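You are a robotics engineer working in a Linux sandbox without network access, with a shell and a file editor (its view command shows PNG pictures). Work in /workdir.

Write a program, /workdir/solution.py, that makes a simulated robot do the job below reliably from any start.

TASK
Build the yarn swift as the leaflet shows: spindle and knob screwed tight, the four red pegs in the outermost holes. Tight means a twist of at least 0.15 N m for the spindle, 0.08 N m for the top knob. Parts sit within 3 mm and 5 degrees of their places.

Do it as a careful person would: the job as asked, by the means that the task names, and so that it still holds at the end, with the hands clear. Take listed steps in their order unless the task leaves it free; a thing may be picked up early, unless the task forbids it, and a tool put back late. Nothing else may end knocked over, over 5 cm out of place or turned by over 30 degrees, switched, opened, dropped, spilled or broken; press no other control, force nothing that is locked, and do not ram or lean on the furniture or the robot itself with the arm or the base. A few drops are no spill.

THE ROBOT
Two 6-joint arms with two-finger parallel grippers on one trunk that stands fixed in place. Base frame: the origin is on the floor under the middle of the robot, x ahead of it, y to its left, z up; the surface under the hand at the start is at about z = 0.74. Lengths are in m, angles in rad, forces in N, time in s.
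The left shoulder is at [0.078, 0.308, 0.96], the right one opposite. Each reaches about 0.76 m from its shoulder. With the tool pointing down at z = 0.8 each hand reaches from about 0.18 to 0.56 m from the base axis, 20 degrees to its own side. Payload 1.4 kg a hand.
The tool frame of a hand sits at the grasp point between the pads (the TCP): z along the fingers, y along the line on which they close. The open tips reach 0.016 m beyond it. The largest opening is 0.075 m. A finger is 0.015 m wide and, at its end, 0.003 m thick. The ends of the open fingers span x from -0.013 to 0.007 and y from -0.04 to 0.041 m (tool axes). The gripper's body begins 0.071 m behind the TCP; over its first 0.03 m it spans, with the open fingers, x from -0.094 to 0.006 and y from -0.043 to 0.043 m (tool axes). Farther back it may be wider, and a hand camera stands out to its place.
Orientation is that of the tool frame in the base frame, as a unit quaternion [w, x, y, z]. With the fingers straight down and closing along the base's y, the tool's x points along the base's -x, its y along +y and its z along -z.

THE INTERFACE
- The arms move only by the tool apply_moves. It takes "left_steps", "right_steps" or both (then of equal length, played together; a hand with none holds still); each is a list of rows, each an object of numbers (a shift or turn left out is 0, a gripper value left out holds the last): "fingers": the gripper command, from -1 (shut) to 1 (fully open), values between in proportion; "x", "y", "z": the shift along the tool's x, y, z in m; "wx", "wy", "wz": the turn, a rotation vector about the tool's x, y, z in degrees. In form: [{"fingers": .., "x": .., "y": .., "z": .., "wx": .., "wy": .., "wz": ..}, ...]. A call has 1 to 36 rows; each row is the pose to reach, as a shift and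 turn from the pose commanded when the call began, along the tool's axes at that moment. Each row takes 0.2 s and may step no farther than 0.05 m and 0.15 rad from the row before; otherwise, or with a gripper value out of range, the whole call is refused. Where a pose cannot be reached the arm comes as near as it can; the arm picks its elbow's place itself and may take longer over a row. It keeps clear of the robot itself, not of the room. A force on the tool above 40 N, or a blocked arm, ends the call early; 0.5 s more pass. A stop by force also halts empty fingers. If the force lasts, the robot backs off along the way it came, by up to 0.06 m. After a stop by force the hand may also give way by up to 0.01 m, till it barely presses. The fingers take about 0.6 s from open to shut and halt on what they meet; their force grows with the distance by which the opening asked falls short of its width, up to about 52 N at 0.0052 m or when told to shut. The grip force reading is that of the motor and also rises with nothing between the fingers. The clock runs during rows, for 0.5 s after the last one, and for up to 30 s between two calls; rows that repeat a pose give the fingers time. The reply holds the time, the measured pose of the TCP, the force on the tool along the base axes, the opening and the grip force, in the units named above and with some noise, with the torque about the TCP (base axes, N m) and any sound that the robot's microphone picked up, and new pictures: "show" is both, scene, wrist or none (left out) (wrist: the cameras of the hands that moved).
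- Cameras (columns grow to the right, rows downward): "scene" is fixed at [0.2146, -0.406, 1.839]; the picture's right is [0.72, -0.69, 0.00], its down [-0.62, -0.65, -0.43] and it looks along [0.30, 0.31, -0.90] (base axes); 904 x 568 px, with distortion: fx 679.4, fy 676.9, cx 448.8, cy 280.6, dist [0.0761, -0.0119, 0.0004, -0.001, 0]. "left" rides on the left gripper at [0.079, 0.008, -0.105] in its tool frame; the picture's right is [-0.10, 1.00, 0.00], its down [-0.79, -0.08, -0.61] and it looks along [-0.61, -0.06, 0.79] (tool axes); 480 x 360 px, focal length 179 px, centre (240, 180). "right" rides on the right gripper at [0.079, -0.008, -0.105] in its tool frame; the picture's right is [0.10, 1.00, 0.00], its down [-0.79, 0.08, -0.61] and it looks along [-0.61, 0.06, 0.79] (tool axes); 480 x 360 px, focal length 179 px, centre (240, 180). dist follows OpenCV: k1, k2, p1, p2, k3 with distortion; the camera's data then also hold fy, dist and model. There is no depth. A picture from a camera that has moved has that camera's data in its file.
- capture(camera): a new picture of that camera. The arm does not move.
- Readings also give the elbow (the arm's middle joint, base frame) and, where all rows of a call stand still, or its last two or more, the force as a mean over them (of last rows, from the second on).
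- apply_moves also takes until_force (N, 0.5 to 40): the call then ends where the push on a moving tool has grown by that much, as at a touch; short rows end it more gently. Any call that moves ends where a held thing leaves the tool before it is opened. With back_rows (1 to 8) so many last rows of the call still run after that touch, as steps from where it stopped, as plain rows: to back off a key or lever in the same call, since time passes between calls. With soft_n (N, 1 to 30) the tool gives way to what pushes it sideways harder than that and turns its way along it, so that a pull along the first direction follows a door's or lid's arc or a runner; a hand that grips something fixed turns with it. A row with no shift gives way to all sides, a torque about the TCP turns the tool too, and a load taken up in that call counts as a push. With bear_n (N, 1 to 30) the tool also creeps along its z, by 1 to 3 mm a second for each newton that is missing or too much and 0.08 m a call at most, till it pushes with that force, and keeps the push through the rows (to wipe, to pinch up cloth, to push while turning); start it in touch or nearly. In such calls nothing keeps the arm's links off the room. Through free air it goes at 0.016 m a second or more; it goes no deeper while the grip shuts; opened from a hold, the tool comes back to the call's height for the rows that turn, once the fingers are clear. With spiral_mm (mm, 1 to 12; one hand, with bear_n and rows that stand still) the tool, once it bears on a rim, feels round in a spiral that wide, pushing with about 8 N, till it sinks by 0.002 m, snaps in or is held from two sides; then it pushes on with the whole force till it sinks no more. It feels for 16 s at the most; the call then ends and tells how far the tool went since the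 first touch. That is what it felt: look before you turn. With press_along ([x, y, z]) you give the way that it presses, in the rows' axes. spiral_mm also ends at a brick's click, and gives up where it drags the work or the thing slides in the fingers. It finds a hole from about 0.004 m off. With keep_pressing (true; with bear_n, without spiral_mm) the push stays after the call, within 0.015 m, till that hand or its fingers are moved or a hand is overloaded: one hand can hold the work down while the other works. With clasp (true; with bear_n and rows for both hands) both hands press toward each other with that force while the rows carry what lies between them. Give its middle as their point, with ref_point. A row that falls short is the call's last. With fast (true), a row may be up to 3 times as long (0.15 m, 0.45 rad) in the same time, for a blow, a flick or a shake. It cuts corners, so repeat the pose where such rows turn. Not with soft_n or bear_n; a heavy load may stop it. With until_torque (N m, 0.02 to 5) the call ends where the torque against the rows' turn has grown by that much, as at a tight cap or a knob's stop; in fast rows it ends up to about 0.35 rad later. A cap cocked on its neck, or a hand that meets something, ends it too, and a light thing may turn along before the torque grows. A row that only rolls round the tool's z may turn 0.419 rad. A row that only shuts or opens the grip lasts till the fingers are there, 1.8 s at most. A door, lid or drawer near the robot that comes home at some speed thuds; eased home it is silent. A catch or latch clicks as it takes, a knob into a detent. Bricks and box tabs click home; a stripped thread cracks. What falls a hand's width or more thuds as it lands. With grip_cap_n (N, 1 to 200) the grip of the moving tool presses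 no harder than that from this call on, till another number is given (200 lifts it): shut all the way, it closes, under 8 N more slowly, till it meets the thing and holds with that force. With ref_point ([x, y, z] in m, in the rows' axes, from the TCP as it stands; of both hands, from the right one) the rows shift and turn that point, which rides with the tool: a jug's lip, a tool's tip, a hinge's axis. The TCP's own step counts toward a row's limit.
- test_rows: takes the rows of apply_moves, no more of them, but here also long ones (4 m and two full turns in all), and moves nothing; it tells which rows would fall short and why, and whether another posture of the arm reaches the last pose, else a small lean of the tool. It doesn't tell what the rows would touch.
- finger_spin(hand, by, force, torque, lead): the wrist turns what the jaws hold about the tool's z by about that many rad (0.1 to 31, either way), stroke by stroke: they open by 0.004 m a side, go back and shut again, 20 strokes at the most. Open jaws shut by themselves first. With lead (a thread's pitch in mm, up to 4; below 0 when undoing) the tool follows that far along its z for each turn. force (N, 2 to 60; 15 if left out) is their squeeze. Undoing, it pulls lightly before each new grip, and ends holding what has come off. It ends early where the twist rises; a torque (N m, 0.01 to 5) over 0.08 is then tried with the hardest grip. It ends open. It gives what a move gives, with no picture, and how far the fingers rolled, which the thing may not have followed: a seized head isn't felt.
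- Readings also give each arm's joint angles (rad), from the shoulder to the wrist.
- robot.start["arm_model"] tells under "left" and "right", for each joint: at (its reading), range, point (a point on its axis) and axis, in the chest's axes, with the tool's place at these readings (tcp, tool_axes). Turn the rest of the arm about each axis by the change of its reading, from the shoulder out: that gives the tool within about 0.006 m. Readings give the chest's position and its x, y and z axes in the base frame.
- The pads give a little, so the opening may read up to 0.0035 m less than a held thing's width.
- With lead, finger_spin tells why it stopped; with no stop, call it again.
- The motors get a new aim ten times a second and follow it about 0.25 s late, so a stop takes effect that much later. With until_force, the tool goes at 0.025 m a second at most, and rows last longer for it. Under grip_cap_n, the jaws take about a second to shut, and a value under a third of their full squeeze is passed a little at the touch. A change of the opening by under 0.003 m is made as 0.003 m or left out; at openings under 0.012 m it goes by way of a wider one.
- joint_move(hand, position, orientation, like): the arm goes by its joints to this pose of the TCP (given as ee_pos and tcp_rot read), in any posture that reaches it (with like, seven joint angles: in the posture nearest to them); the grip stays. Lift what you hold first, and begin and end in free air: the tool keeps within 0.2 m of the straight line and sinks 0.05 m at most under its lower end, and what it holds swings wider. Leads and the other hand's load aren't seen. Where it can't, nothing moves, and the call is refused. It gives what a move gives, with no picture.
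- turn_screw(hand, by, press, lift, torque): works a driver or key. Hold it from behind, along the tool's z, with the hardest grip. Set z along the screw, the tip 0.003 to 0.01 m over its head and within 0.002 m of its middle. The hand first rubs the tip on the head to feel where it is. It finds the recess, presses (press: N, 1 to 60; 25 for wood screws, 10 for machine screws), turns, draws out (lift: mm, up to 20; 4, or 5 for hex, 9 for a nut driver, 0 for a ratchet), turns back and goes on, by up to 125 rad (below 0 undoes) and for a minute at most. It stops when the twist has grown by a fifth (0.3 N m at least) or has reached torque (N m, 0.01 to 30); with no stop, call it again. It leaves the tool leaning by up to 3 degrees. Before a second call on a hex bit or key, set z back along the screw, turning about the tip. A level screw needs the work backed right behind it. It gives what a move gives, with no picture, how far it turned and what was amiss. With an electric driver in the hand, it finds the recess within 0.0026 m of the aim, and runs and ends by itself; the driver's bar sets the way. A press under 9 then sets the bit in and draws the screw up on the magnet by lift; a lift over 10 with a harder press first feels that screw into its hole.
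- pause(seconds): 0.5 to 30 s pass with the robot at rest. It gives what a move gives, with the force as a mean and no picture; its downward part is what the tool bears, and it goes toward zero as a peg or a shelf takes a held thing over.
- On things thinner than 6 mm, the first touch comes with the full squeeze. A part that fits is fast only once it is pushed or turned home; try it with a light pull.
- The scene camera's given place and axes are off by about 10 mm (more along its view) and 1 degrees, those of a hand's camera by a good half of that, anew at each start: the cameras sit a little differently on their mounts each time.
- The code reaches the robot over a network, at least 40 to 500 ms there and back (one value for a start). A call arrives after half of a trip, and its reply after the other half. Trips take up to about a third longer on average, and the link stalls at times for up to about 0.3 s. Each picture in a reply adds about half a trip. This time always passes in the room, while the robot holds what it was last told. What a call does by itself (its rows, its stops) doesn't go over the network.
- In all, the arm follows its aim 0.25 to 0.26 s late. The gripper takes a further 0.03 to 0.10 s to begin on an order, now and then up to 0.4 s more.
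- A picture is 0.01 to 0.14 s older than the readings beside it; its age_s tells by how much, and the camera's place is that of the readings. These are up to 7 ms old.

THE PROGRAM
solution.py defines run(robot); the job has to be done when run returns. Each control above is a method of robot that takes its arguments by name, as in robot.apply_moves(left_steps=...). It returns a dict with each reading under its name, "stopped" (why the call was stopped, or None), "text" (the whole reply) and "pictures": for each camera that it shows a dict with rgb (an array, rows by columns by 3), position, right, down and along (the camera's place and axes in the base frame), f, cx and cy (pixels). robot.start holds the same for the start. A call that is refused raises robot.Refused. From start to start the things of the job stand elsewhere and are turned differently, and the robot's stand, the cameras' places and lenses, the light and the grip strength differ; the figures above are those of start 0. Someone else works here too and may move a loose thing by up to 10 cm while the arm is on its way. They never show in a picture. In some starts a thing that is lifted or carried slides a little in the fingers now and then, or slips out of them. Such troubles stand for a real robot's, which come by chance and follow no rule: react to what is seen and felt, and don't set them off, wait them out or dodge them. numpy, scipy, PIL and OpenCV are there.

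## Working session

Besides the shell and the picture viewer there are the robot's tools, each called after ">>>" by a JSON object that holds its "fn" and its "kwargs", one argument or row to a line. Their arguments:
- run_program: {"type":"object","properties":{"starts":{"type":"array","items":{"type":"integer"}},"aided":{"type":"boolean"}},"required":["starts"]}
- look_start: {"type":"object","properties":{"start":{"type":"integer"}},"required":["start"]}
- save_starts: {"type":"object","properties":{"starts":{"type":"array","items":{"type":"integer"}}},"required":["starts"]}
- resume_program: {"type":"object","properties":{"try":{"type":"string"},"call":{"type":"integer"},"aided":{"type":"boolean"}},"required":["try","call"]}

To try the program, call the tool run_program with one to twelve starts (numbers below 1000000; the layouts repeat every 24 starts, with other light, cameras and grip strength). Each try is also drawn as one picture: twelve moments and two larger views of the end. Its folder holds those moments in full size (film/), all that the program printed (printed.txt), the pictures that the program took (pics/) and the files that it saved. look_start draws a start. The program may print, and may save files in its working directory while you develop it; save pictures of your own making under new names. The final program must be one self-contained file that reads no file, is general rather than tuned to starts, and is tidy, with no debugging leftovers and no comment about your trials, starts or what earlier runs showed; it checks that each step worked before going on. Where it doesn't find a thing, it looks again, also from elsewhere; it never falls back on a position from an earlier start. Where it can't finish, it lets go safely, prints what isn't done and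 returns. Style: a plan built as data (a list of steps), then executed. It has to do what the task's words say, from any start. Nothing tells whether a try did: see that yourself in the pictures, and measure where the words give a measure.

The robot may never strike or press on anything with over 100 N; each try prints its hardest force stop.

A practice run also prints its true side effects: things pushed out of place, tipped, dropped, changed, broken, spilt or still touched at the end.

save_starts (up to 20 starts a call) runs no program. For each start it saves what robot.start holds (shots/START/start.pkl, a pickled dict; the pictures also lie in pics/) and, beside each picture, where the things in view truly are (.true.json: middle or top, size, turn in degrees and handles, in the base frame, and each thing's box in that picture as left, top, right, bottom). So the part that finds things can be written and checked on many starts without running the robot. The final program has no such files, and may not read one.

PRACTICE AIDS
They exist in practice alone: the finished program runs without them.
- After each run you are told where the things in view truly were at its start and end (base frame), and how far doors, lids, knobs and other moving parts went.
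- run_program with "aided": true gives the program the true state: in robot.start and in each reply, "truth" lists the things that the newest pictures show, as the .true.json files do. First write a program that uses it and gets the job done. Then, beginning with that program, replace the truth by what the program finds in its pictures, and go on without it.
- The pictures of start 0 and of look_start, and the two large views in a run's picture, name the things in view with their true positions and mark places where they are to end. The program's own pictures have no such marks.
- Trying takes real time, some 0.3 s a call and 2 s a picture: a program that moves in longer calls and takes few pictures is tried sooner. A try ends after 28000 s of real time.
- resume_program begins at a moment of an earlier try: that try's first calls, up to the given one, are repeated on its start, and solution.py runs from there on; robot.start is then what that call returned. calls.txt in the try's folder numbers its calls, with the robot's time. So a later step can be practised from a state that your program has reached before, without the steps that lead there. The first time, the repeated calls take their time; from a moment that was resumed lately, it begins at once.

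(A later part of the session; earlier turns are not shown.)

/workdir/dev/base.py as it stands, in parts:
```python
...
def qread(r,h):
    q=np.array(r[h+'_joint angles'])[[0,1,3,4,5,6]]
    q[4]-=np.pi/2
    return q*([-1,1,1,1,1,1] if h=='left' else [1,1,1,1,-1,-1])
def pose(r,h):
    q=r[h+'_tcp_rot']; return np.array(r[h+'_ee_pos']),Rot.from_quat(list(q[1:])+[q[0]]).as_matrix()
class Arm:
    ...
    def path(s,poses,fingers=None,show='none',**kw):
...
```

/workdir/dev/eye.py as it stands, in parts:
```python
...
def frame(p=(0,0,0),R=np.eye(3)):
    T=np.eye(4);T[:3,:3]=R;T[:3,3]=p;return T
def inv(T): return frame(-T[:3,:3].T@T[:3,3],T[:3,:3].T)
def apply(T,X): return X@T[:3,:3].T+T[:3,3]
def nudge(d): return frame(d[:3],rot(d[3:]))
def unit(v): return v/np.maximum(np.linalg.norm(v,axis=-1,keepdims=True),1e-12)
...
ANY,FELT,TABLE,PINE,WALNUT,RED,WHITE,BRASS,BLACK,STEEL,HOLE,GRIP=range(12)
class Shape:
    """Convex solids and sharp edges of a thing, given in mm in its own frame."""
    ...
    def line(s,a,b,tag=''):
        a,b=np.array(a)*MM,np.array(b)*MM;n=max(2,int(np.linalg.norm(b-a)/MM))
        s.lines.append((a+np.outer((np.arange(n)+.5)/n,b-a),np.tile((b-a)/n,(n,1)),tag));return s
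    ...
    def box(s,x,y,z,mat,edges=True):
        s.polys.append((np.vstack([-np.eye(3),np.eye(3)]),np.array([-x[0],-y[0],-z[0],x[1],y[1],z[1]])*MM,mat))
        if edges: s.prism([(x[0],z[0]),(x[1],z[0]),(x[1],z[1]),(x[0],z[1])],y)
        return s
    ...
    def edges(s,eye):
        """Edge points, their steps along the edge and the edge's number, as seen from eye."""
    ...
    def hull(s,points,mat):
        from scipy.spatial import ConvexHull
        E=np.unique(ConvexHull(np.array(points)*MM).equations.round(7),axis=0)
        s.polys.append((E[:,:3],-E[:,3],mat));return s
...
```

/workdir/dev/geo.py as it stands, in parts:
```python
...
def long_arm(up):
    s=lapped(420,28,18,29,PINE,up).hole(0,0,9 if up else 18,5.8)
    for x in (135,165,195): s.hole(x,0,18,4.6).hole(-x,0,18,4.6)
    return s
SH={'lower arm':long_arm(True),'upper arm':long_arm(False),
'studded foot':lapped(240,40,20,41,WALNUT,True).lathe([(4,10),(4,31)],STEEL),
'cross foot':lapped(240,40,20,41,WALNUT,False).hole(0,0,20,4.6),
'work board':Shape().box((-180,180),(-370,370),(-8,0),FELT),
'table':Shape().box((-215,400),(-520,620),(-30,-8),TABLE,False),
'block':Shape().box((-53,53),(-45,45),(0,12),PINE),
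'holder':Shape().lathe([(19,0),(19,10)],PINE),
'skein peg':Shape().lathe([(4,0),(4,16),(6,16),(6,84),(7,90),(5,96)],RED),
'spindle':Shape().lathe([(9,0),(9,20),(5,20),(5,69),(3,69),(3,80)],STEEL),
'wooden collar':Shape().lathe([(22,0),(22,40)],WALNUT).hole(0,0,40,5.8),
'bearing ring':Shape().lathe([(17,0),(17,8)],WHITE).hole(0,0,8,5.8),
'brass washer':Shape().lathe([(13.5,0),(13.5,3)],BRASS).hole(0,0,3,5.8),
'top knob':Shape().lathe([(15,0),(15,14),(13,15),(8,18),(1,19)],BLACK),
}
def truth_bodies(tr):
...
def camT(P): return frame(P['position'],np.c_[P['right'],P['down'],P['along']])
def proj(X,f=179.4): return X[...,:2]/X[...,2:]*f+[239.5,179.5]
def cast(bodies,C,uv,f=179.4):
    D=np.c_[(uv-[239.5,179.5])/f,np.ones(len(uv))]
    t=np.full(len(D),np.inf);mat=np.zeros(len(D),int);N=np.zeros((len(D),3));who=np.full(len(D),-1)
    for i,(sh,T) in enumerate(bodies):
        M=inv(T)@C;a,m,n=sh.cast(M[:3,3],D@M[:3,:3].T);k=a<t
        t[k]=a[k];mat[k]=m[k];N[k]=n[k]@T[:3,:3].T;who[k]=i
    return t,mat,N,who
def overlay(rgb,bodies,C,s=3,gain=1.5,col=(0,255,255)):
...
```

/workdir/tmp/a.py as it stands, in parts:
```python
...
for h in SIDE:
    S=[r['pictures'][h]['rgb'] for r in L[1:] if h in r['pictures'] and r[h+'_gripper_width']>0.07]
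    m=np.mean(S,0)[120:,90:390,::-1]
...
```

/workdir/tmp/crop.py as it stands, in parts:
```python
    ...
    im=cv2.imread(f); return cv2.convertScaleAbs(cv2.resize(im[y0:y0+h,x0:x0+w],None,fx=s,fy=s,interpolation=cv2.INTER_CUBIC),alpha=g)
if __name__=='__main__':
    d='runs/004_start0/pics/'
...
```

View /workdir/tmp/w.png

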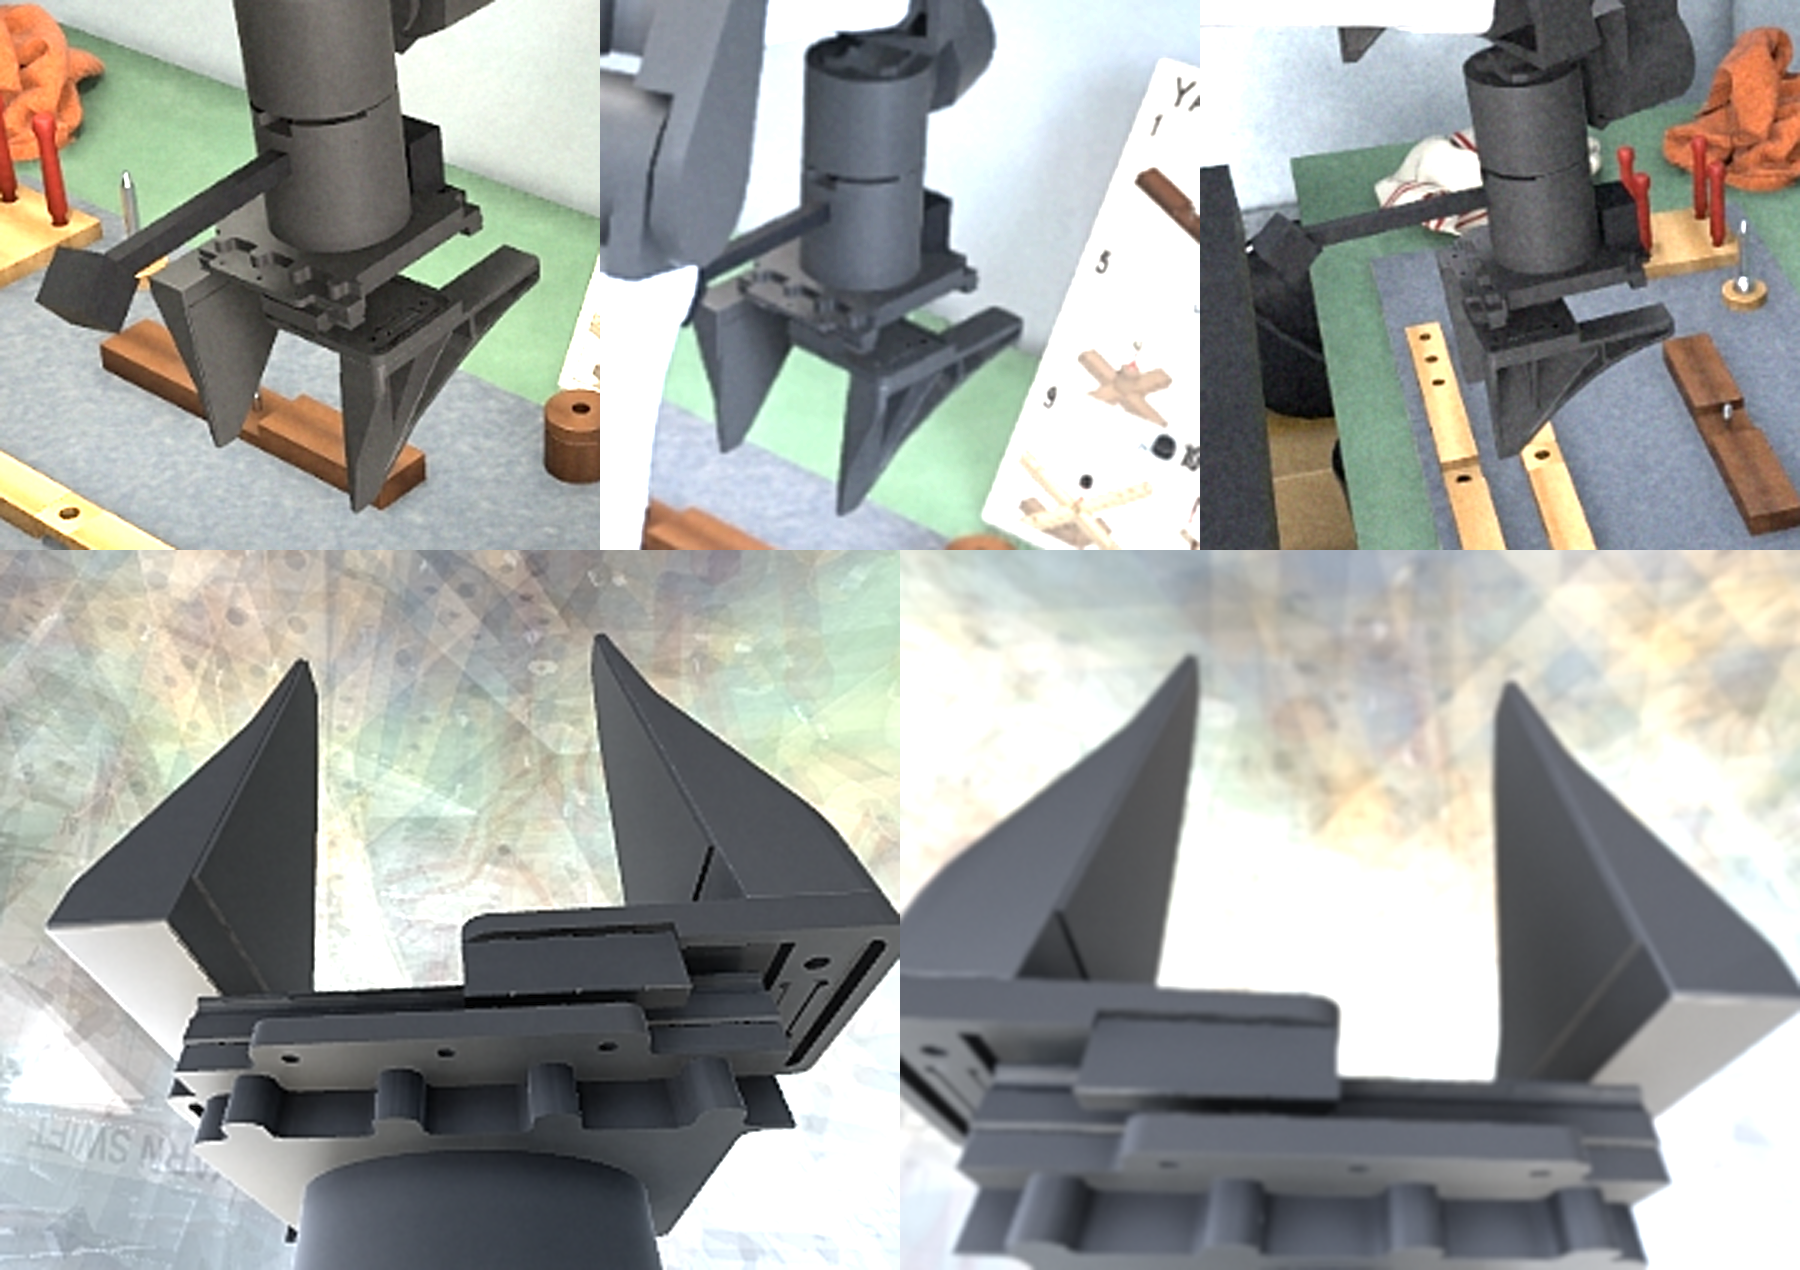

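```bash
cd /workdir; cat > dev/fit0.py <<'E'
import sys,json
from geo import *
def rough_gripper(w):
    s=Shape()
    for k in(1,-1):
        y=k*w*500
        s.hull([(x,y+k*t,z) for x,z,ts in[(12,24,(-7,10)),(-22,24,(-7,10)),(14,-60,(-5,28)),(-95,-45,(-5,28))] for t in ts],GRIP)
    s.box((-100,16),(-52,52),(-100,-52),GRIP,False).box((-80,-10),(-35,35),(-200,-100),GRIP,False)
    return s
def features(rgb):
    f=cv2.GaussianBlur(rgb.astype(np.float32),(0,0),1.0)+6
    l=np.log(f);return np.dstack([l[...,0]-l[...,2],l[...,1]-(l[...,0]+l[...,2])/2,l.mean(2)])
def classes(rgb):
    F=features(rgb);sg=lambda x:1/(1+np.exp(-np.clip(x,-20,20)))
    wood=sg((F[...,0]-0.25)/0.05);tab=sg((F[...,1]-0.12)/0.03)*(1-wood)
    return np.dstack([(1-wood)*(1-tab),tab,wood])
def region_points(B,C,G,n=3000,rng=np.random.default_rng(0)):
    uv=rng.uniform([0,0],[479,359],(n*3,2));t,mat,N,who=cast(B,C,uv)
    k=np.isfinite(t)&(t<0.6);uv,t,mat=uv[k],t[k],mat[k]
    X=np.c_[(uv-[239.5,179.5])/179.4,np.ones(len(uv))]*t[:,None]
    lab=np.select([mat==FELT,mat==TABLE,np.isin(mat,[PINE,WALNUT,RED])],[0,1,2],-1)
    k=(lab==2)|((lab>=0)&(rng.random(len(lab))<0.4))
    return X[k],lab[k]
def coarse(B,C,rgb,mask,rng=np.random.default_rng(0)):
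    X,lab=region_points(B,C,None)
    Pr=classes(rgb)*2-1;Pr[mask]=0;Pr=np.pad(Pr,((1,1),(1,1),(0,0)))
    mu=np.zeros(6);S=np.diag([.012]*3+[.05]*3)**2
    for it in range(14):
        Q=cv2.GaussianBlur(Pr,(0,0),max(0.5,6*0.75**it))
        d=rng.multivariate_normal(mu,S,250);R=Rot.from_rotvec(d[:,3:]).as_matrix()
        Y=np.einsum('kij,nj->kni',R,X)+d[:,None,:3];uv=np.clip(proj(Y)+1.5,0,[481,361]).astype(int)
        sc=Q[uv[...,1],uv[...,0],lab].sum(1);e=d[np.argsort(-sc)[:30]]
        S=0.3*S+0.7*(e-mu).T@(e-mu)/30;mu=e.mean(0)
    return C@inv(nudge(mu))
def samples(B,C,i,spacing=3):
    sh,T=B[i]
    if not sh.lines and not sh.cones: return None
    M=inv(C)@T;P,D,ch=sh.edges(inv(M)[:3,3]);X=apply(M,P)
    k=X[:,2]>0.02;P,D,ch,X=P[k],D[k],ch[k],X[k]
    uv=proj(X);tv=proj(apply(M,P+D))-uv;ln=np.linalg.norm(tv,axis=1)
    c=np.cumsum(np.minimum(ln,spacing))/spacing
    k=(np.floor(c)>np.floor(np.r_[0,c[:-1]]))&(uv>5).all(1)&(uv<[474,354]).all(1)
    if not k.any(): return None
    P,ch,X,uv,tv=P[k],ch[k],X[k],uv[k],unit(tv[k]);n=np.c_[-tv[:,1],tv[:,0]];m=len(P)
    t,mat,N,who=(a.reshape(3,m,*a.shape[1:]) for a in cast(B,C,np.vstack([uv,uv-2.5*n,uv+2.5*n])))
    ok=(t[0]>X[:,2]-0.001)&(((who[1:]==i)|(t[1:]>X[:,2]-0.006)).all(0))&(who[1:]==i).any(0)
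    ok&=(mat[1]!=mat[2])|((N[1]*N[2]).sum(1)<0.5)
    return dict(P=P[ok],uv=uv[ok],n=n[ok],mat=mat[1:,ok].T,N=N[1:,ok],tag=np.array(sh.tags)[ch[ok]],ch=ch[ok],own=(who[1:]==i)[:,ok].T,depth=X[ok,2])
def profile(img,uv,n,L):
    s=np.arange(-L,L+.1,0.5);tv=np.c_[n[:,1],-n[:,0]];out=0
    for a in(-1,0,1):
        g=((uv+a*tv)[:,None]+s[None,:,None]*n[:,None]).astype(np.float32)
        out=out+cv2.remap(img,g[...,0],g[...,1],cv2.INTER_CUBIC,borderMode=cv2.BORDER_REPLICATE)
    return s,out/3
def measure(rgb,S,L):
    s,p=profile(rgb.astype(np.float32),S['uv'],S['n'],L+2)
    g=np.linalg.norm(p[:,3:-1]+p[:,4:]-p[:,:-4]-p[:,1:-3],axis=2)/2;s=s[2:-2]
    g=g/(20+(p[:,2:-2].mean(2)))**0.5
    k=(g*np.exp(-0.5*(s/L)**2))[:,1:-1].argmax(1)+1;r=np.arange(len(k));a,b,c=g[r,k-1],g[r,k],g[r,k+1]
    ok=(b>=a)&(b>=c)&(b>0.6)
    return s[k]+0.25*np.clip((a-c)/np.minimum(a-2*b+c,-1e-6),-1,1),ok,b
def refine(B,C,G,rgb,use,Ls=(6,4,2.5,2)):
    for L in Ls:
        BB=B+[(G[0],C@G[1])];SS={}
        for i in range(len(B)):
            S=samples(BB,C,i)
            if S is not None and len(S['P']):
                S['off'],S['ok'],S['g']=measure(rgb,S,L);S['X']=apply(B[i][1],S['P']);SS[i]=S
        U=[S for i,S in SS.items() if i in use]
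        X,n,ok=(np.concatenate([S[k] for S in U]) for k in('X','n','ok'));tg=np.concatenate([S['uv']+S['off'][:,None]*S['n'] for S in U])
        X,n,tg=X[ok],n[ok],tg[ok]
        for it in range(6):
            Y=apply(inv(C),X);r=((tg-proj(Y))*n).sum(1)
            a=np.c_[n,-(n*Y[:,:2]).sum(1)/Y[:,2]]*179.4/Y[:,2:];J=np.c_[a,np.cross(Y,a)]
            w=1/(1+(r/(L/5))**2);H=J.T@(w[:,None]*J);C=C@inv(nudge(np.linalg.solve(H+np.eye(6),J.T@(w*r))))
    for S in SS.values(): S['res']=((S['uv']+S['off'][:,None]*S['n']-proj(apply(inv(C),S['X'])))*S['n']).sum(1)
    return C,SS,np.median(abs(r)),len(r),H
def load(st,run='005'):
    L=pickle.load(open(f'/workdir/runs/{run}_start{st}/log.pkl','rb'))
    tb=truth_bodies(json.load(open(f'/workdir/shots/{st%24}/pics/000_scene.true.json'))['things'])
    V=[(h,r) for r in L[1:] for h in r['pictures'] if h in SIDE]
    return [n for n,T in tb],[(SH[n],T) for n,T in tb],V
def gripmask(G):
    uv=np.stack(np.meshgrid(np.arange(0,480,4)+1.5,np.arange(0,360,4)+1.5),-1).reshape(-1,2)
    return np.kron(np.isfinite(cast([G],np.eye(4),uv)[0]).reshape(90,120),np.ones((4,4)))>0
if __name__=='__main__':
    import os
    for st in map(int,sys.argv[1:]):
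        names,B,V=load(st);out=[];fn=f'/workdir/tmp/poses{st}.pkl'
        old=pickle.load(open(fn,'rb')) if os.path.exists(fn) else None
        use=[i for i,n in enumerate(names) if n in('lower arm','upper arm','studded foot','work board') or (n=='cross foot' and st!=1)]
        for k,(h,r) in enumerate(V):
            P=r['pictures'][h];C0=camT(P);G=(rough_gripper(r[h+'_gripper_width']),inv(C0)@frame(*pose(r,h)))
            C=old[k]['C'] if old else coarse(B,C0,P['rgb'],gripmask(G))
            C,SS,med,n,H=refine(B,C,G,P['rgb'],use,(3,2,2) if old else (6,4,2.5,2))
            out.append(dict(h=h,C=C,C0=C0,med=med,n=n,H=H,SS=SS,q=qread(r,h),names=names))
        print(st,np.round([o['med'] for o in out],2))
        pickle.dump(out,open(fn,'wb'))
E
cd dev; export OMP_NUM_THREADS=1; time (python3 fit0.py 8 & python3 fit0.py 9 1; wait)
```

```text
8 [0.41 0.21 0.45 0.39 0.22 0.27 0.26 0.33 0.21 0.25 0.22 0.2  0.19 0.26 0.3  0.25 0.2  0.09 0.18 0.34 0.16 0.41 0.16 0.15 0.1  0.08 0.2  0.33 0.35 0.28 0.22 0.2  0.4  0.15 0.22 0.34 0.42 0.38 0.42
 0.36 0.45 0.34 0.17 0.23 0.5  0.37 0.3  0.32 0.36 0.3  0.36 0.39 0.43 0.23 0.28 0.25 0.3  0.16 0.26 0.36 0.17 0.33 0.38 0.36 0.26 0.33 0.31 0.29 0.45 0.27 0.33 0.41]
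9 [0.34 0.34 0.31 0.27 0.35 0.3  0.33 0.3  0.14 0.31 0.39 0.34 0.35 0.29 0.22 0.22 0.34 0.3  0.32 0.23 0.33 0.23 0.23 0.35 0.31 0.31 0.27 0.36 0.28 0.25 0.3  0.34 0.08 0.2  0.37 0.2  0.45 0.4  0.35
 0.22 0.4  0.34 0.23 0.26 0.26 0.18 0.15 0.18 0.17 0.31 0.19 0.2  0.27 0.26 0.31 0.18 0.25 0.45 0.19 0.29 0.29 0.22 0.32 0.34 0.36 0.39 0.22 0.47 0.22 0.22 0.41 0.28]
1 [0.31 0.19 0.14 0.34 0.32 0.33 0.3  0.27 0.17 0.22 0.34 0.4  0.4  0.32 0.22 0.36 0.27 0.09 0.39 0.23 0.34 0.15 0.16 0.25 0.29 0.37 0.21 0.32 0.38 0.3  0.36 0.33 0.28 0.33 0.25 0.3  0.32 0.38 0.14
 0.37 0.38 0.42 0.33 0.36 0.36 0.22 0.19 0.41 0.42 0.19 0.38 0.5  0.38 0.46 0.33 0.32 0.44 0.24 0.25 0.41 0.45 0.3  0.18 0.25 0.26 0.41 0.26 0.41 0.29 0.3  0.47 0.31]
real	2m26.681s
user	3m33.691s
sys	0m3.666s
```

```bash
cd /workdir; cat > tmp/a.py <<'E'
import sys,json; sys.path.insert(0,'dev')
from fit0 import *
names,B,V=load(9);O=pickle.load(open('tmp/poses9.pkl','rb'))
ims=[overlay(V[k][1]['pictures'][V[k][0]]['rgb'],B,O[k]['C'],s=2) for k in (2,10,40,50)]
cv2.imwrite('tmp/w.png',np.vstack([np.hstack(ims[i*2:i*2+2]) for i in range(2)]))
E
python3 tmp/a.py
```

```text
(no output)
```

View /workdir/tmp/w.png

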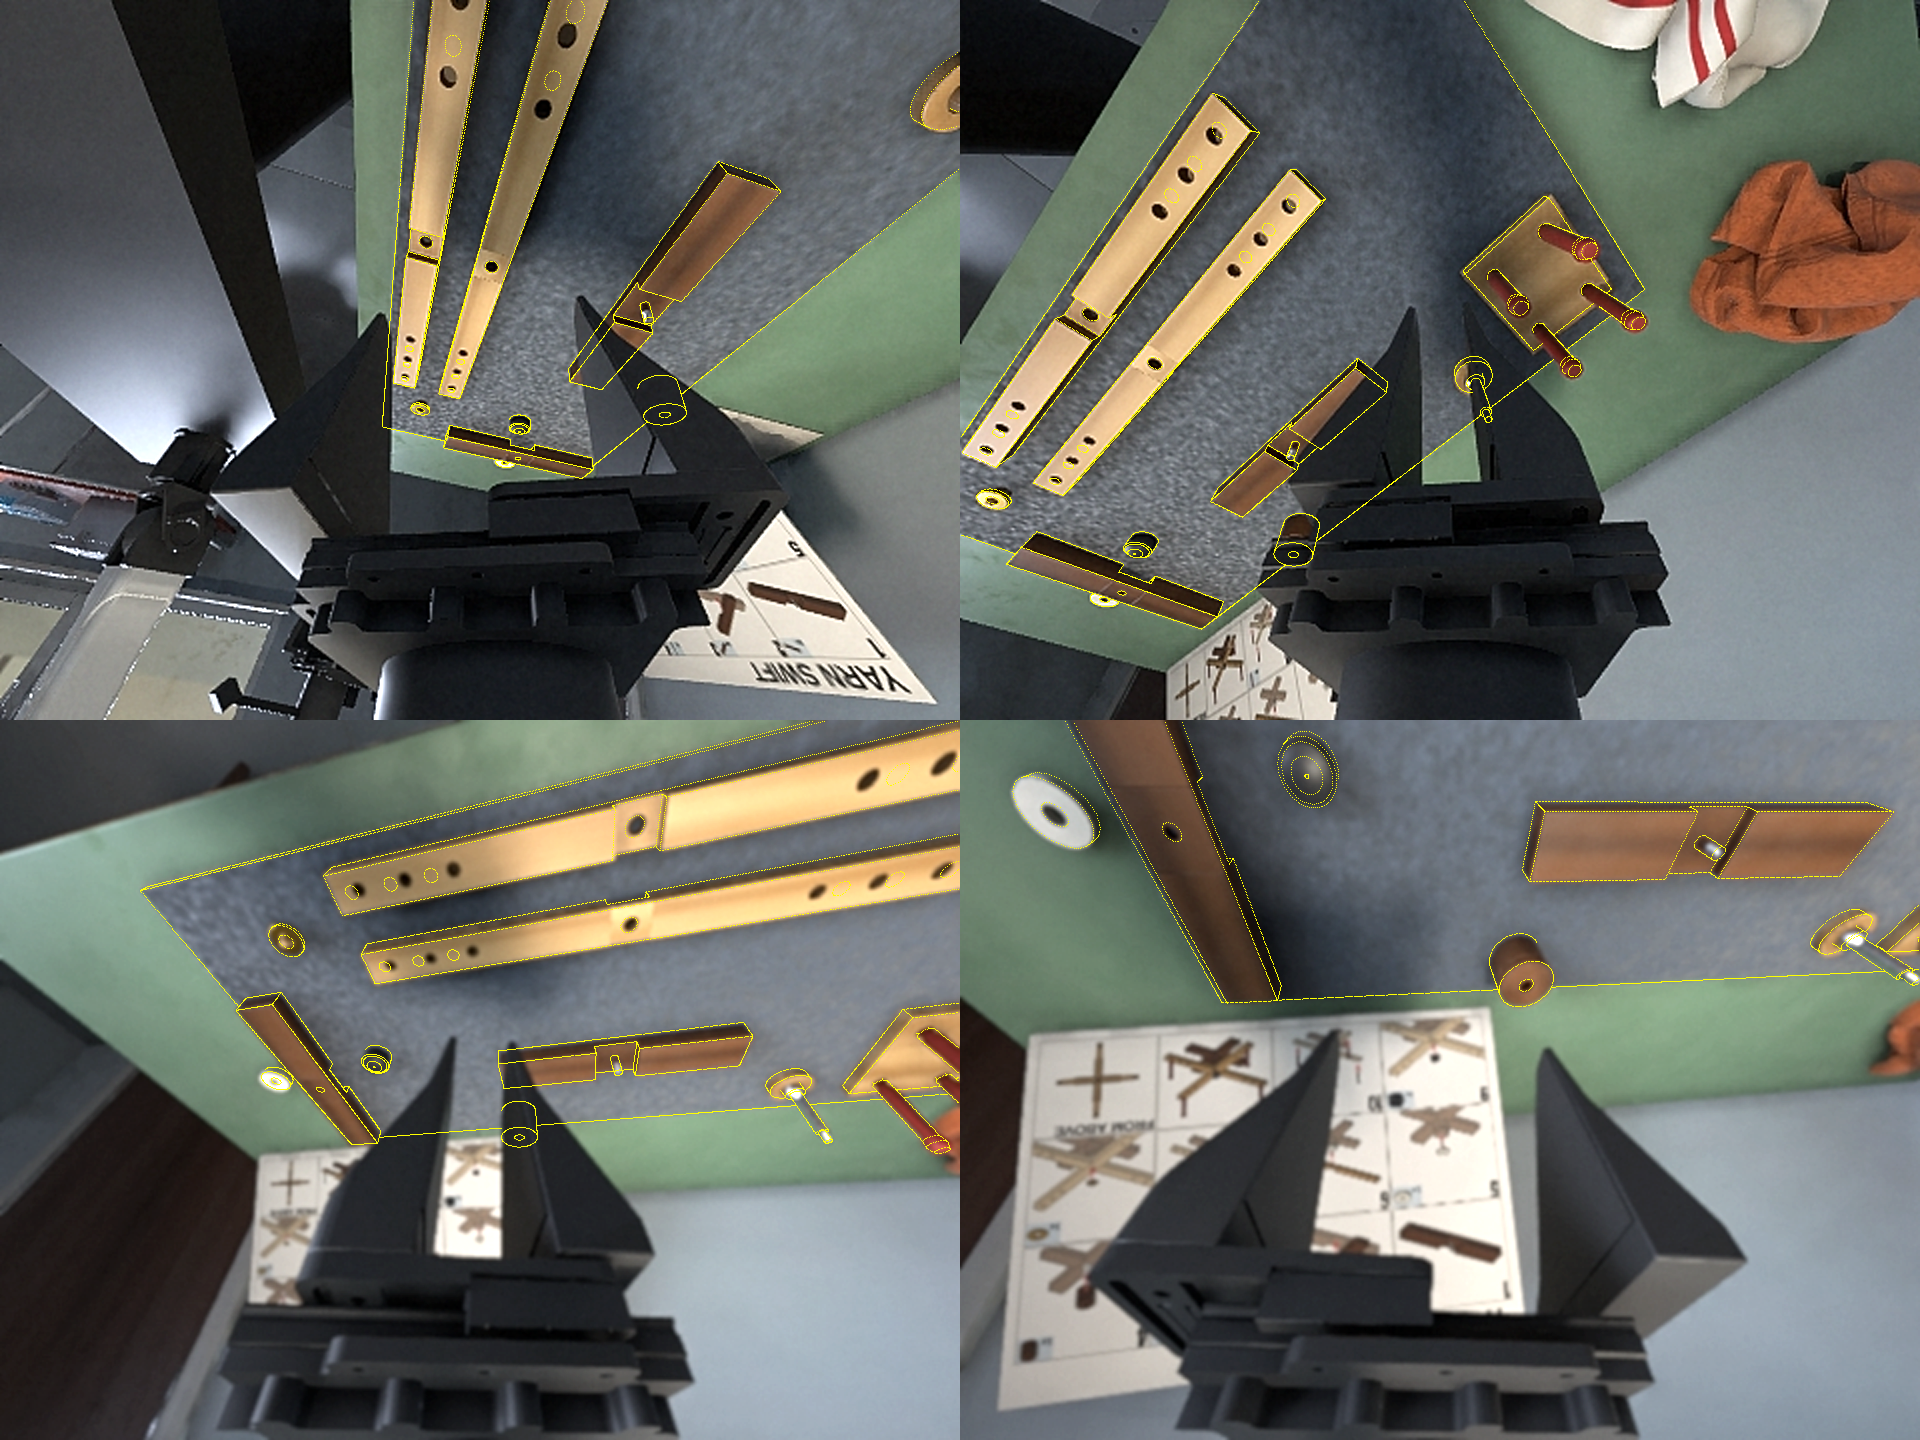

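```bash
cd /workdir; cat > tmp/a.py <<'E'
import sys,json; sys.path.insert(0,'dev')
from fit0 import *
D=[]
for st in (8,9,1):
    names,B,V=load(st);O=pickle.load(open(f'tmp/poses{st}.pkl','rb'))
    for (h,r),o in zip(V,O):
        if o['med']>0.45 or o['n']<250: continue
        P=r['pictures'][h];G=(rough_gripper(r[h+'_gripper_width']),inv(camT(P))@frame(*pose(r,h)))
        D.append((P['rgb'].astype(np.float32),gripmask(G).astype(np.float32),o['C'],dict(zip(names,B))))
def view(name,kind,a,b,z,s):
    u,v=np.meshgrid(np.arange(a[0]*s,a[1]*s)/s,np.arange(b[1]*s,b[0]*s,-1)/s);acc=0;W=1e-9
    for rgb,m,C,B in D:
        T=B[name][1];M=inv(C)@T;e=inv(M)[:3,3]
        if kind=='top':
            X=np.dstack([u,v,z+0*u])*MM;c=X.mean((0,1));w=unit(e-c)[2]**2
        else:
            d=unit(e[:2]);X=np.dstack([-d[1]*u,d[0]*u,v])*MM;c=X.mean((0,1));w=(1-unit(e-c)[2]**2)**z
        Y=apply(M,X)
        if Y[...,2].min()<0.03: continue
        uv=proj(Y).astype(np.float32)
        w=w/np.linalg.norm(e-c)**6*(1-cv2.remap(m,uv[...,0],uv[...,1],0,borderValue=1))
        acc=acc+w[...,None]*cv2.remap(rgb,uv[...,0],uv[...,1],cv2.INTER_CUBIC);W=W+w
    im=cv2.convertScaleAbs((acc/W[...,None])[...,::-1],alpha=1.4)
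    for x in range(int(np.ceil(a[0]/5))*5,a[1],5): cv2.line(im,((x-a[0])*s,0),((x-a[0])*s,12 if x%10==0 else 6),(0,255,255)); x%10==0 and cv2.putText(im,str(x),((x-a[0])*s-8,24),0,0.4,(0,255,255))
    for y in range(int(np.ceil(b[0]/5))*5,b[1],5): cv2.line(im,(0,(b[1]-y)*s),(12 if y%10==0 else 6,(b[1]-y)*s),(0,255,255)); y%10==0 and cv2.putText(im,str(y),(14,(b[1]-y)*s+4),0,0.4,(0,255,255))
    return im
def sheet(rows,W=1800):
    R=[]
    for r in rows:
        H=max(i.shape[0] for i in r);x=np.hstack([np.pad(i,((0,H-i.shape[0]),(0,4),(0,0))) for i in r]);R.append(np.pad(x,((0,4),(0,W-x.shape[1]),(0,0))))
    return np.vstack(R)
cv2.imwrite('tmp/w.png',sheet([[view('upper arm','top',(110,215),(-18,18),18,10),view('lower arm','top',(-20,20),(-18,18),9,10),view('cross foot','top',(-15,15),(-18,18),20,10)],
 [view('skein peg','side',(-15,15),(-3,102),3,9),view('spindle','side',(-25,25),(-3,90),3,9),view('studded foot','side',(-15,15),(0,40),3,9),view('top knob','side',(-20,20),(-8,30),4,9),view('brass washer','side',(-20,20),(-15,15),4,9)]]))
E
python3 tmp/a.py
```

```text
(no output)
```

View /workdir/tmp/w.png

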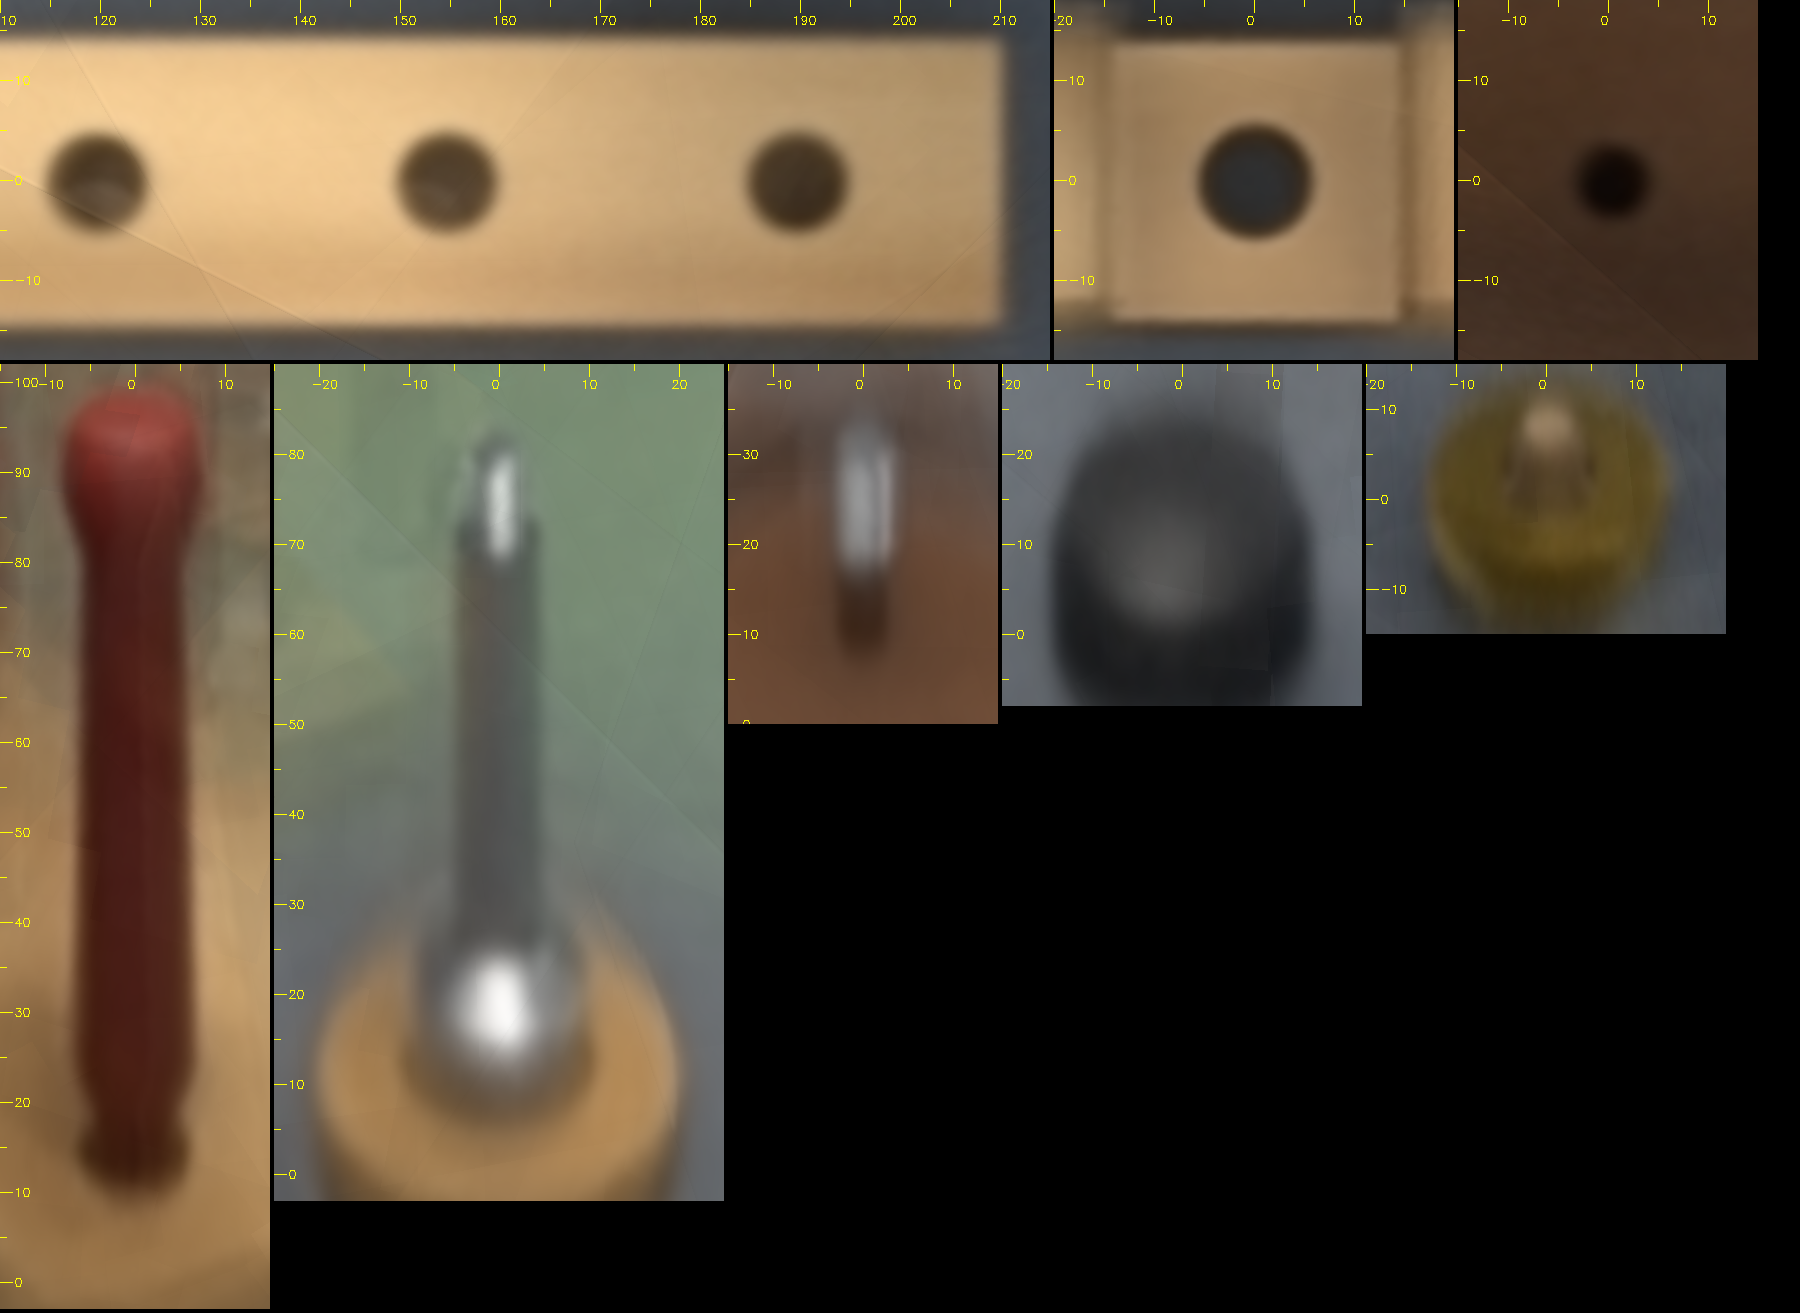

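```bash
cd /workdir; python3 - <<'E'
s=open('dev/geo.py').read()
s=s.replace("(135,165,195)","(120,155,190)").replace("18,4.6)","18,5)").replace("5.8)","5.7)").replace("[(4,10),(4,31)]","[(3,10),(3,31)]").replace("20,4.6)","20,3.6)")
s=s.replace("(0,12),PINE","(0,15),PINE").replace("[(19,0),(19,10)]","[(20,0),(20,11)]").replace("[(4,0),(4,16),(6,16),(6,84),(7,90),(5,96)]","[(4.5,0),(4.5,20),(6.5,20),(5.5,82),(7,88),(7,92),(4,96)]").replace("[(9,0),(9,20),(5,20),(5,69),(3,69),(3,80)]","[(10,0),(10,20),(5,20),(5,70),(3,70),(3,80)]")
open('dev/geo.py','w').write(s)
E
cd dev; export OMP_NUM_THREADS=1; (python3 fit0.py 8 & python3 fit0.py 9 1; wait) >/dev/null; cd ..; cat > tmp/a.py <<'E'
import sys,json; sys.path.insert(0,'dev')
from fit0 import *
from collections import defaultdict
acc=defaultdict(list)
for st in (8,9,1):
    names,B,V=load(st);O=pickle.load(open(f'tmp/poses{st}.pkl','rb'))
    for o in O:
        for i,S in o['SS'].items():
            k=S['ok']&(S['depth']<0.25)
            for j in np.where(k)[0]:
                m=S['mat'][j];own=S['own'][j]
                if own[0]!=own[1]: sg=1 if own[0] else -1;kind='sil'
                elif HOLE in m: sg=1 if m[0]==HOLE else -1;kind='hole'
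                else: sg=1 if S['N'][0,j,2]>S['N'][1,j,2] else -1;kind='crease'
                acc[names[i],S['tag'][j],kind].append((sg*S['res'][j],S['depth'][j],st*2+(o['h']=='left')))
for k in sorted(acc):
    a=np.array(acc[k])
    if len(a)>150: print(k,len(a),'px %.2f mad %.2f mm %.2f'%(np.median(a[:,0]),np.median(abs(a[:,0]-np.median(a[:,0]))),np.median(a[:,0]*a[:,1])/.1794),np.round([np.median(a[a[:,2]==c,0]) if (a[:,2]==c).any() else 9 for c in (16,17,18,19,2,3)],1))
E
python3 tmp/a.py | sed 's/np.str_//'
```

```text
('block', ('across 53 0'), 'sil') 316 px 0.68 mad 0.41 mm 0.79 [9.  1.  9.  1.  9.  0.6]
('block', ('across 53 15'), 'crease') 303 px 1.99 mad 0.24 mm 2.10 [9.  1.9 9.  1.9 9.  2.1]
('block', ('along 0'), 'sil') 224 px -0.03 mad 0.58 mm -0.04 [ 0.4 -0.   9.   0.5 -0.6 -0.2]
('brass washer', ('hole 0 3'), 'hole') 294 px -0.39 mad 0.55 mm -0.38 [-0.4  9.  -0.2 -0.6 -0.6 -0. ]
('brass washer', ('rim 13.5 0'), 'sil') 302 px -0.52 mad 0.47 mm -0.55 [-0.5  9.  -0.4 -1.9 -0.5 -1. ]
('brass washer', ('rim 13.5 3'), 'sil') 714 px -0.06 mad 0.44 mm -0.07 [ 0.   9.   0.  -0.2 -0.2 -0.7]
('cross foot', ('along 0'), 'sil') 476 px -0.43 mad 0.38 mm -0.52 [-0.6  0.  -0.3 -0.2 -0.8  9. ]
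('cross foot', ('along 20'), 'crease') 691 px 0.07 mad 0.18 mm 0.07 [ 0.2  1.2  0.   0.6 -0.4  9. ]
('cross foot', ('along 20'), 'sil') 1136 px 0.06 mad 0.22 mm 0.06 [0.  9.  0.  9.  0.3 9. ]
('holder', ('rim 20 11'), 'crease') 191 px -0.31 mad 0.27 mm -0.36 [-0.4 -0.1  9.  -0.7 -0.2 -0.4]
('holder', ('rim 20 11'), 'sil') 248 px 0.04 mad 0.41 mm 0.04 [ 0.2  0.2  9.   0.1 -0.1 -0. ]
('lower arm', ('across 14.5 18'), 'crease') 174 px 0.37 mad 0.23 mm 0.42 [0.9 0.3 0.5 0.1 0.2 0.3]
('lower arm', ('across 14.5 9.0'), 'crease') 182 px 0.11 mad 0.17 mm 0.12 [ 0.1  0.3 -0.  -0.   0.3  0.2]
('lower arm', ('across 210.0 0'), 'sil') 177 px -0.12 mad 0.23 mm -0.13 [-0.   0.  -0.1 -0.1 -0.1 -0.3]
('lower arm', ('across 210.0 18'), 'sil') 591 px 0.26 mad 0.19 mm 0.29 [0.2 0.2 0.3 0.3 0.2 0.3]
('lower arm', ('along 0'), 'sil') 3233 px -0.20 mad 0.24 mm -0.22 [-0.4 -0.  -0.1 -0.2 -0.4 -0.3]
('lower arm', ('along 18'), 'crease') 2584 px 0.41 mad 0.22 mm 0.41 [0.5 0.2 1.  0.4 0.2 0.5]
('lower arm', ('along 18'), 'sil') 6151 px 0.30 mad 0.22 mm 0.31 [0.2 0.3 0.1 0.3 0.4 0.3]
('lower arm', ('along 9.0'), 'sil') 494 px 0.08 mad 0.20 mm 0.08 [0.1 0.4 0.  0.  0.2 0. ]
('lower arm', ('hole 0 9'), 'hole') 325 px -0.35 mad 0.27 mm -0.37 [-0.4 -0.5 -0.6 -0.2 -0.5 -0.2]
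('lower arm', ('hole 120 18'), 'hole') 700 px -0.32 mad 0.24 mm -0.32 [-0.4 -0.4 -0.4 -0.2 -0.2 -0.4]
('lower arm', ('hole 155 18'), 'hole') 700 px -0.31 mad 0.25 mm -0.35 [-0.4 -0.2 -0.4 -0.2 -0.4 -0.3]
('lower arm', ('hole 190 18'), 'hole') 727 px -0.32 mad 0.28 mm -0.35 [-0.4 -0.3 -0.3 -0.3 -0.4 -0.3]
('lower arm', ('up 210.0'), 'sil') 170 px -0.22 mad 0.30 mm -0.25 [-0.4 -0.2 -0.2 -0.2  0.2 -0.2]
('skein peg', ('limb 5.5 82.0'), 'sil') 189 px 0.50 mad 0.50 mm 0.56 [ 9.   0.1  1.   0.7 -0.1  0.3]
('skein peg', ('limb 6.5 20.0'), 'sil') 1432 px 0.03 mad 0.40 mm 0.03 [-0.5 -0.2 -0.4  0.1 -0.3  0.1]
('skein peg', ('rim 4 96'), 'sil') 186 px 1.42 mad 0.60 mm 1.44 [ 9.   0.5  9.   1.6 -0.5  1.5]
('skein peg', ('rim 6.5 20'), 'sil') 254 px 0.61 mad 0.71 mm 0.74 [-0.6  0.4  9.   0.9  1.1  0.6]
('skein peg', ('rim 7 88'), 'sil') 206 px 0.61 mad 0.47 mm 0.71 [9.  0.5 9.  0.9 0.1 0.5]
('skein peg', ('rim 7 92'), 'sil') 380 px 0.68 mad 0.60 mm 0.75 [9.  0.3 9.  0.9 1.2 0.6]
('spindle', ('limb 5.0 20.0'), 'sil') 421 px -0.32 mad 0.38 mm -0.38 [-0.2 -0.4  9.  -0.2 -0.4 -0.4]
('studded foot', ('across 120.0 0'), 'sil') 397 px -0.37 mad 0.24 mm -0.39 [-0.6 -0.4 -0.4 -0.4 -0.2 -0.4]
('studded foot', ('across 120.0 20'), 'crease') 390 px 0.09 mad 0.14 mm 0.10 [-0.   0.3  0.2  0.   0.   0.3]
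('studded foot', ('across 120.0 20'), 'sil') 489 px 0.00 mad 0.14 mm 0.00 [-0.1  0.  -0.  -0.   0.   0.1]
('studded foot', ('across 20.5 10.0'), 'crease') 318 px 0.35 mad 0.30 mm 0.41 [ 1.  -0.   0.3  0.1  1.   0.4]
('studded foot', ('across 20.5 20'), 'crease') 328 px 0.24 mad 0.16 mm 0.28 [ 0.3 -0.   0.3  0.1  0.4  0.2]
('studded foot', ('along 0'), 'sil') 2227 px -0.65 mad 0.29 mm -0.76 [-0.9 -0.9 -0.6 -0.6 -1.  -0.6]
('studded foot', ('along 10.0'), 'crease') 355 px 0.34 mad 0.12 mm 0.36 [0.4 0.3 0.2 0.3 0.4 0.3]
('studded foot', ('along 10.0'), 'sil') 556 px 0.08 mad 0.14 mm 0.09 [ 0.1  0.1  0.2  0.1 -0.   0. ]
('studded foot', ('along 20'), 'crease') 2442 px 0.25 mad 0.13 mm 0.28 [0.3 0.2 0.2 0.2 0.3 0.3]
('studded foot', ('along 20'), 'sil') 2786 px -0.00 mad 0.12 mm -0.00 [ 0.   0.1  0.  -0.1  0.  -0. ]
('studded foot', ('limb 3.0 10.0'), 'crease') 284 px 0.12 mad 0.35 mm 0.15 [ 0.3 -0.1  0.4 -0.1  0.2  0.1]
('studded foot', ('rim 3 31'), 'crease') 164 px 0.12 mad 0.48 mm 0.15 [ 0.3 -0.3  0.4  0.  -0.1  0.4]
('studded foot', ('up 120.0'), 'sil') 294 px -0.23 mad 0.29 mm -0.27 [-0.2 -0.2 -0.1 -0.3 -0.2 -0.3]
('top knob', ('rim 13 15'), 'sil') 435 px 0.28 mad 0.33 mm 0.33 [0.3 0.7 0.4 0.2 0.2 0.3]
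('top knob', ('rim 15 0'), 'sil') 268 px -0.95 mad 0.28 mm -1.01 [-1.  -0.8 -0.7 -0.6 -1.  -1. ]
('top knob', ('rim 15 14'), 'sil') 552 px -0.44 mad 0.46 mm -0.50 [-0.5 -0.4 -0.4 -0.5 -0.4 -0.2]
('upper arm', ('across 210.0 0'), 'sil') 233 px -0.09 mad 0.25 mm -0.09 [-0.1 -0.  -0.1 -0.1 -0.1 -0.1]
('upper arm', ('across 210.0 18'), 'crease') 153 px 0.20 mad 0.19 mm 0.20 [ 0.2  0.6  0.1  0.3 -0.   0.1]
('upper arm', ('across 210.0 18'), 'sil') 668 px 0.31 mad 0.20 mm 0.32 [0.2 0.3 0.5 0.3 0.3 0.3]
('upper arm', ('along 0'), 'sil') 4392 px -0.17 mad 0.23 mm -0.19 [-0.1 -0.1 -0.1 -0.4 -0.2 -0.2]
('upper arm', ('along 18'), 'crease') 3502 px 0.54 mad 0.23 mm 0.58 [0.5 1.  0.9 0.4 0.7 0.6]
('upper arm', ('along 18'), 'sil') 9040 px 0.34 mad 0.19 mm 0.37 [0.4 0.3 0.4 0.3 0.3 0.3]
('upper arm', ('along 9.0'), 'sil') 308 px -0.14 mad 0.35 mm -0.15 [ 0.1  0.2 -0.  -0.6 -0.1 -0.5]
('upper arm', ('hole 0 18'), 'hole') 459 px -0.51 mad 0.19 mm -0.56 [-0.6 -0.7 -0.6 -0.4 -0.8 -0.5]
('upper arm', ('hole 120 18'), 'hole') 840 px -0.34 mad 0.25 mm -0.39 [-0.4 -0.4 -0.5 -0.3 -0.4 -0.3]
('upper arm', ('hole 155 18'), 'hole') 916 px -0.31 mad 0.25 mm -0.33 [-0.4 -0.3 -0.5 -0.2 -0.4 -0.3]
('upper arm', ('hole 190 18'), 'hole') 896 px -0.28 mad 0.28 mm -0.30 [-0.4 -0.3 -0.5 -0.2 -0.3 -0.2]
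('upper arm', ('up 210.0'), 'sil') 237 px -0.10 mad 0.25 mm -0.12 [-0.1  0.  -0.1 -0.1 -0.1 -0.2]
('wooden collar', ('hole 0 40'), 'hole') 200 px -0.55 mad 0.53 mm -0.60 [-0.7 -0.2 -0.5 -0.6 -0.5 -0.3]
('wooden collar', ('limb 22.0 0.0'), 'sil') 364 px -0.35 mad 0.33 mm -0.42 [-0.4 -0.6 -0.1 -0.4 -0.3 -0.5]
('wooden collar', ('rim 22 0'), 'sil') 226 px -1.08 mad 0.48 mm -1.29 [-1.2 -1.7 -0.8 -1.  -0.7 -1.5]
('wooden collar', ('rim 22 40'), 'crease') 463 px 0.09 mad 0.22 mm 0.10 [0.  0.  0.  0.2 0.3 0. ]
('wooden collar', ('rim 22 40'), 'sil') 594 px 0.04 mad 0.25 mm 0.05 [ 0.   0.2 -0.   0.   0.2  0.1]
('work board', ('across 180 -8'), 'sil') 1260 px -0.10 mad 0.21 mm -0.10 [ 0.  -0.4 -0.  -0.2 -0.1 -0.1]
('work board', ('across 180 0'), 'sil') 7299 px -0.07 mad 0.22 mm -0.08 [-0.1 -0.  -0.1 -0.1 -0.1 -0.1]
('work board', ('along 0'), 'sil') 1724 px -0.05 mad 0.15 mm -0.06 [-0.1 -0.  -0.4 -0.  -0.   0. ]
```

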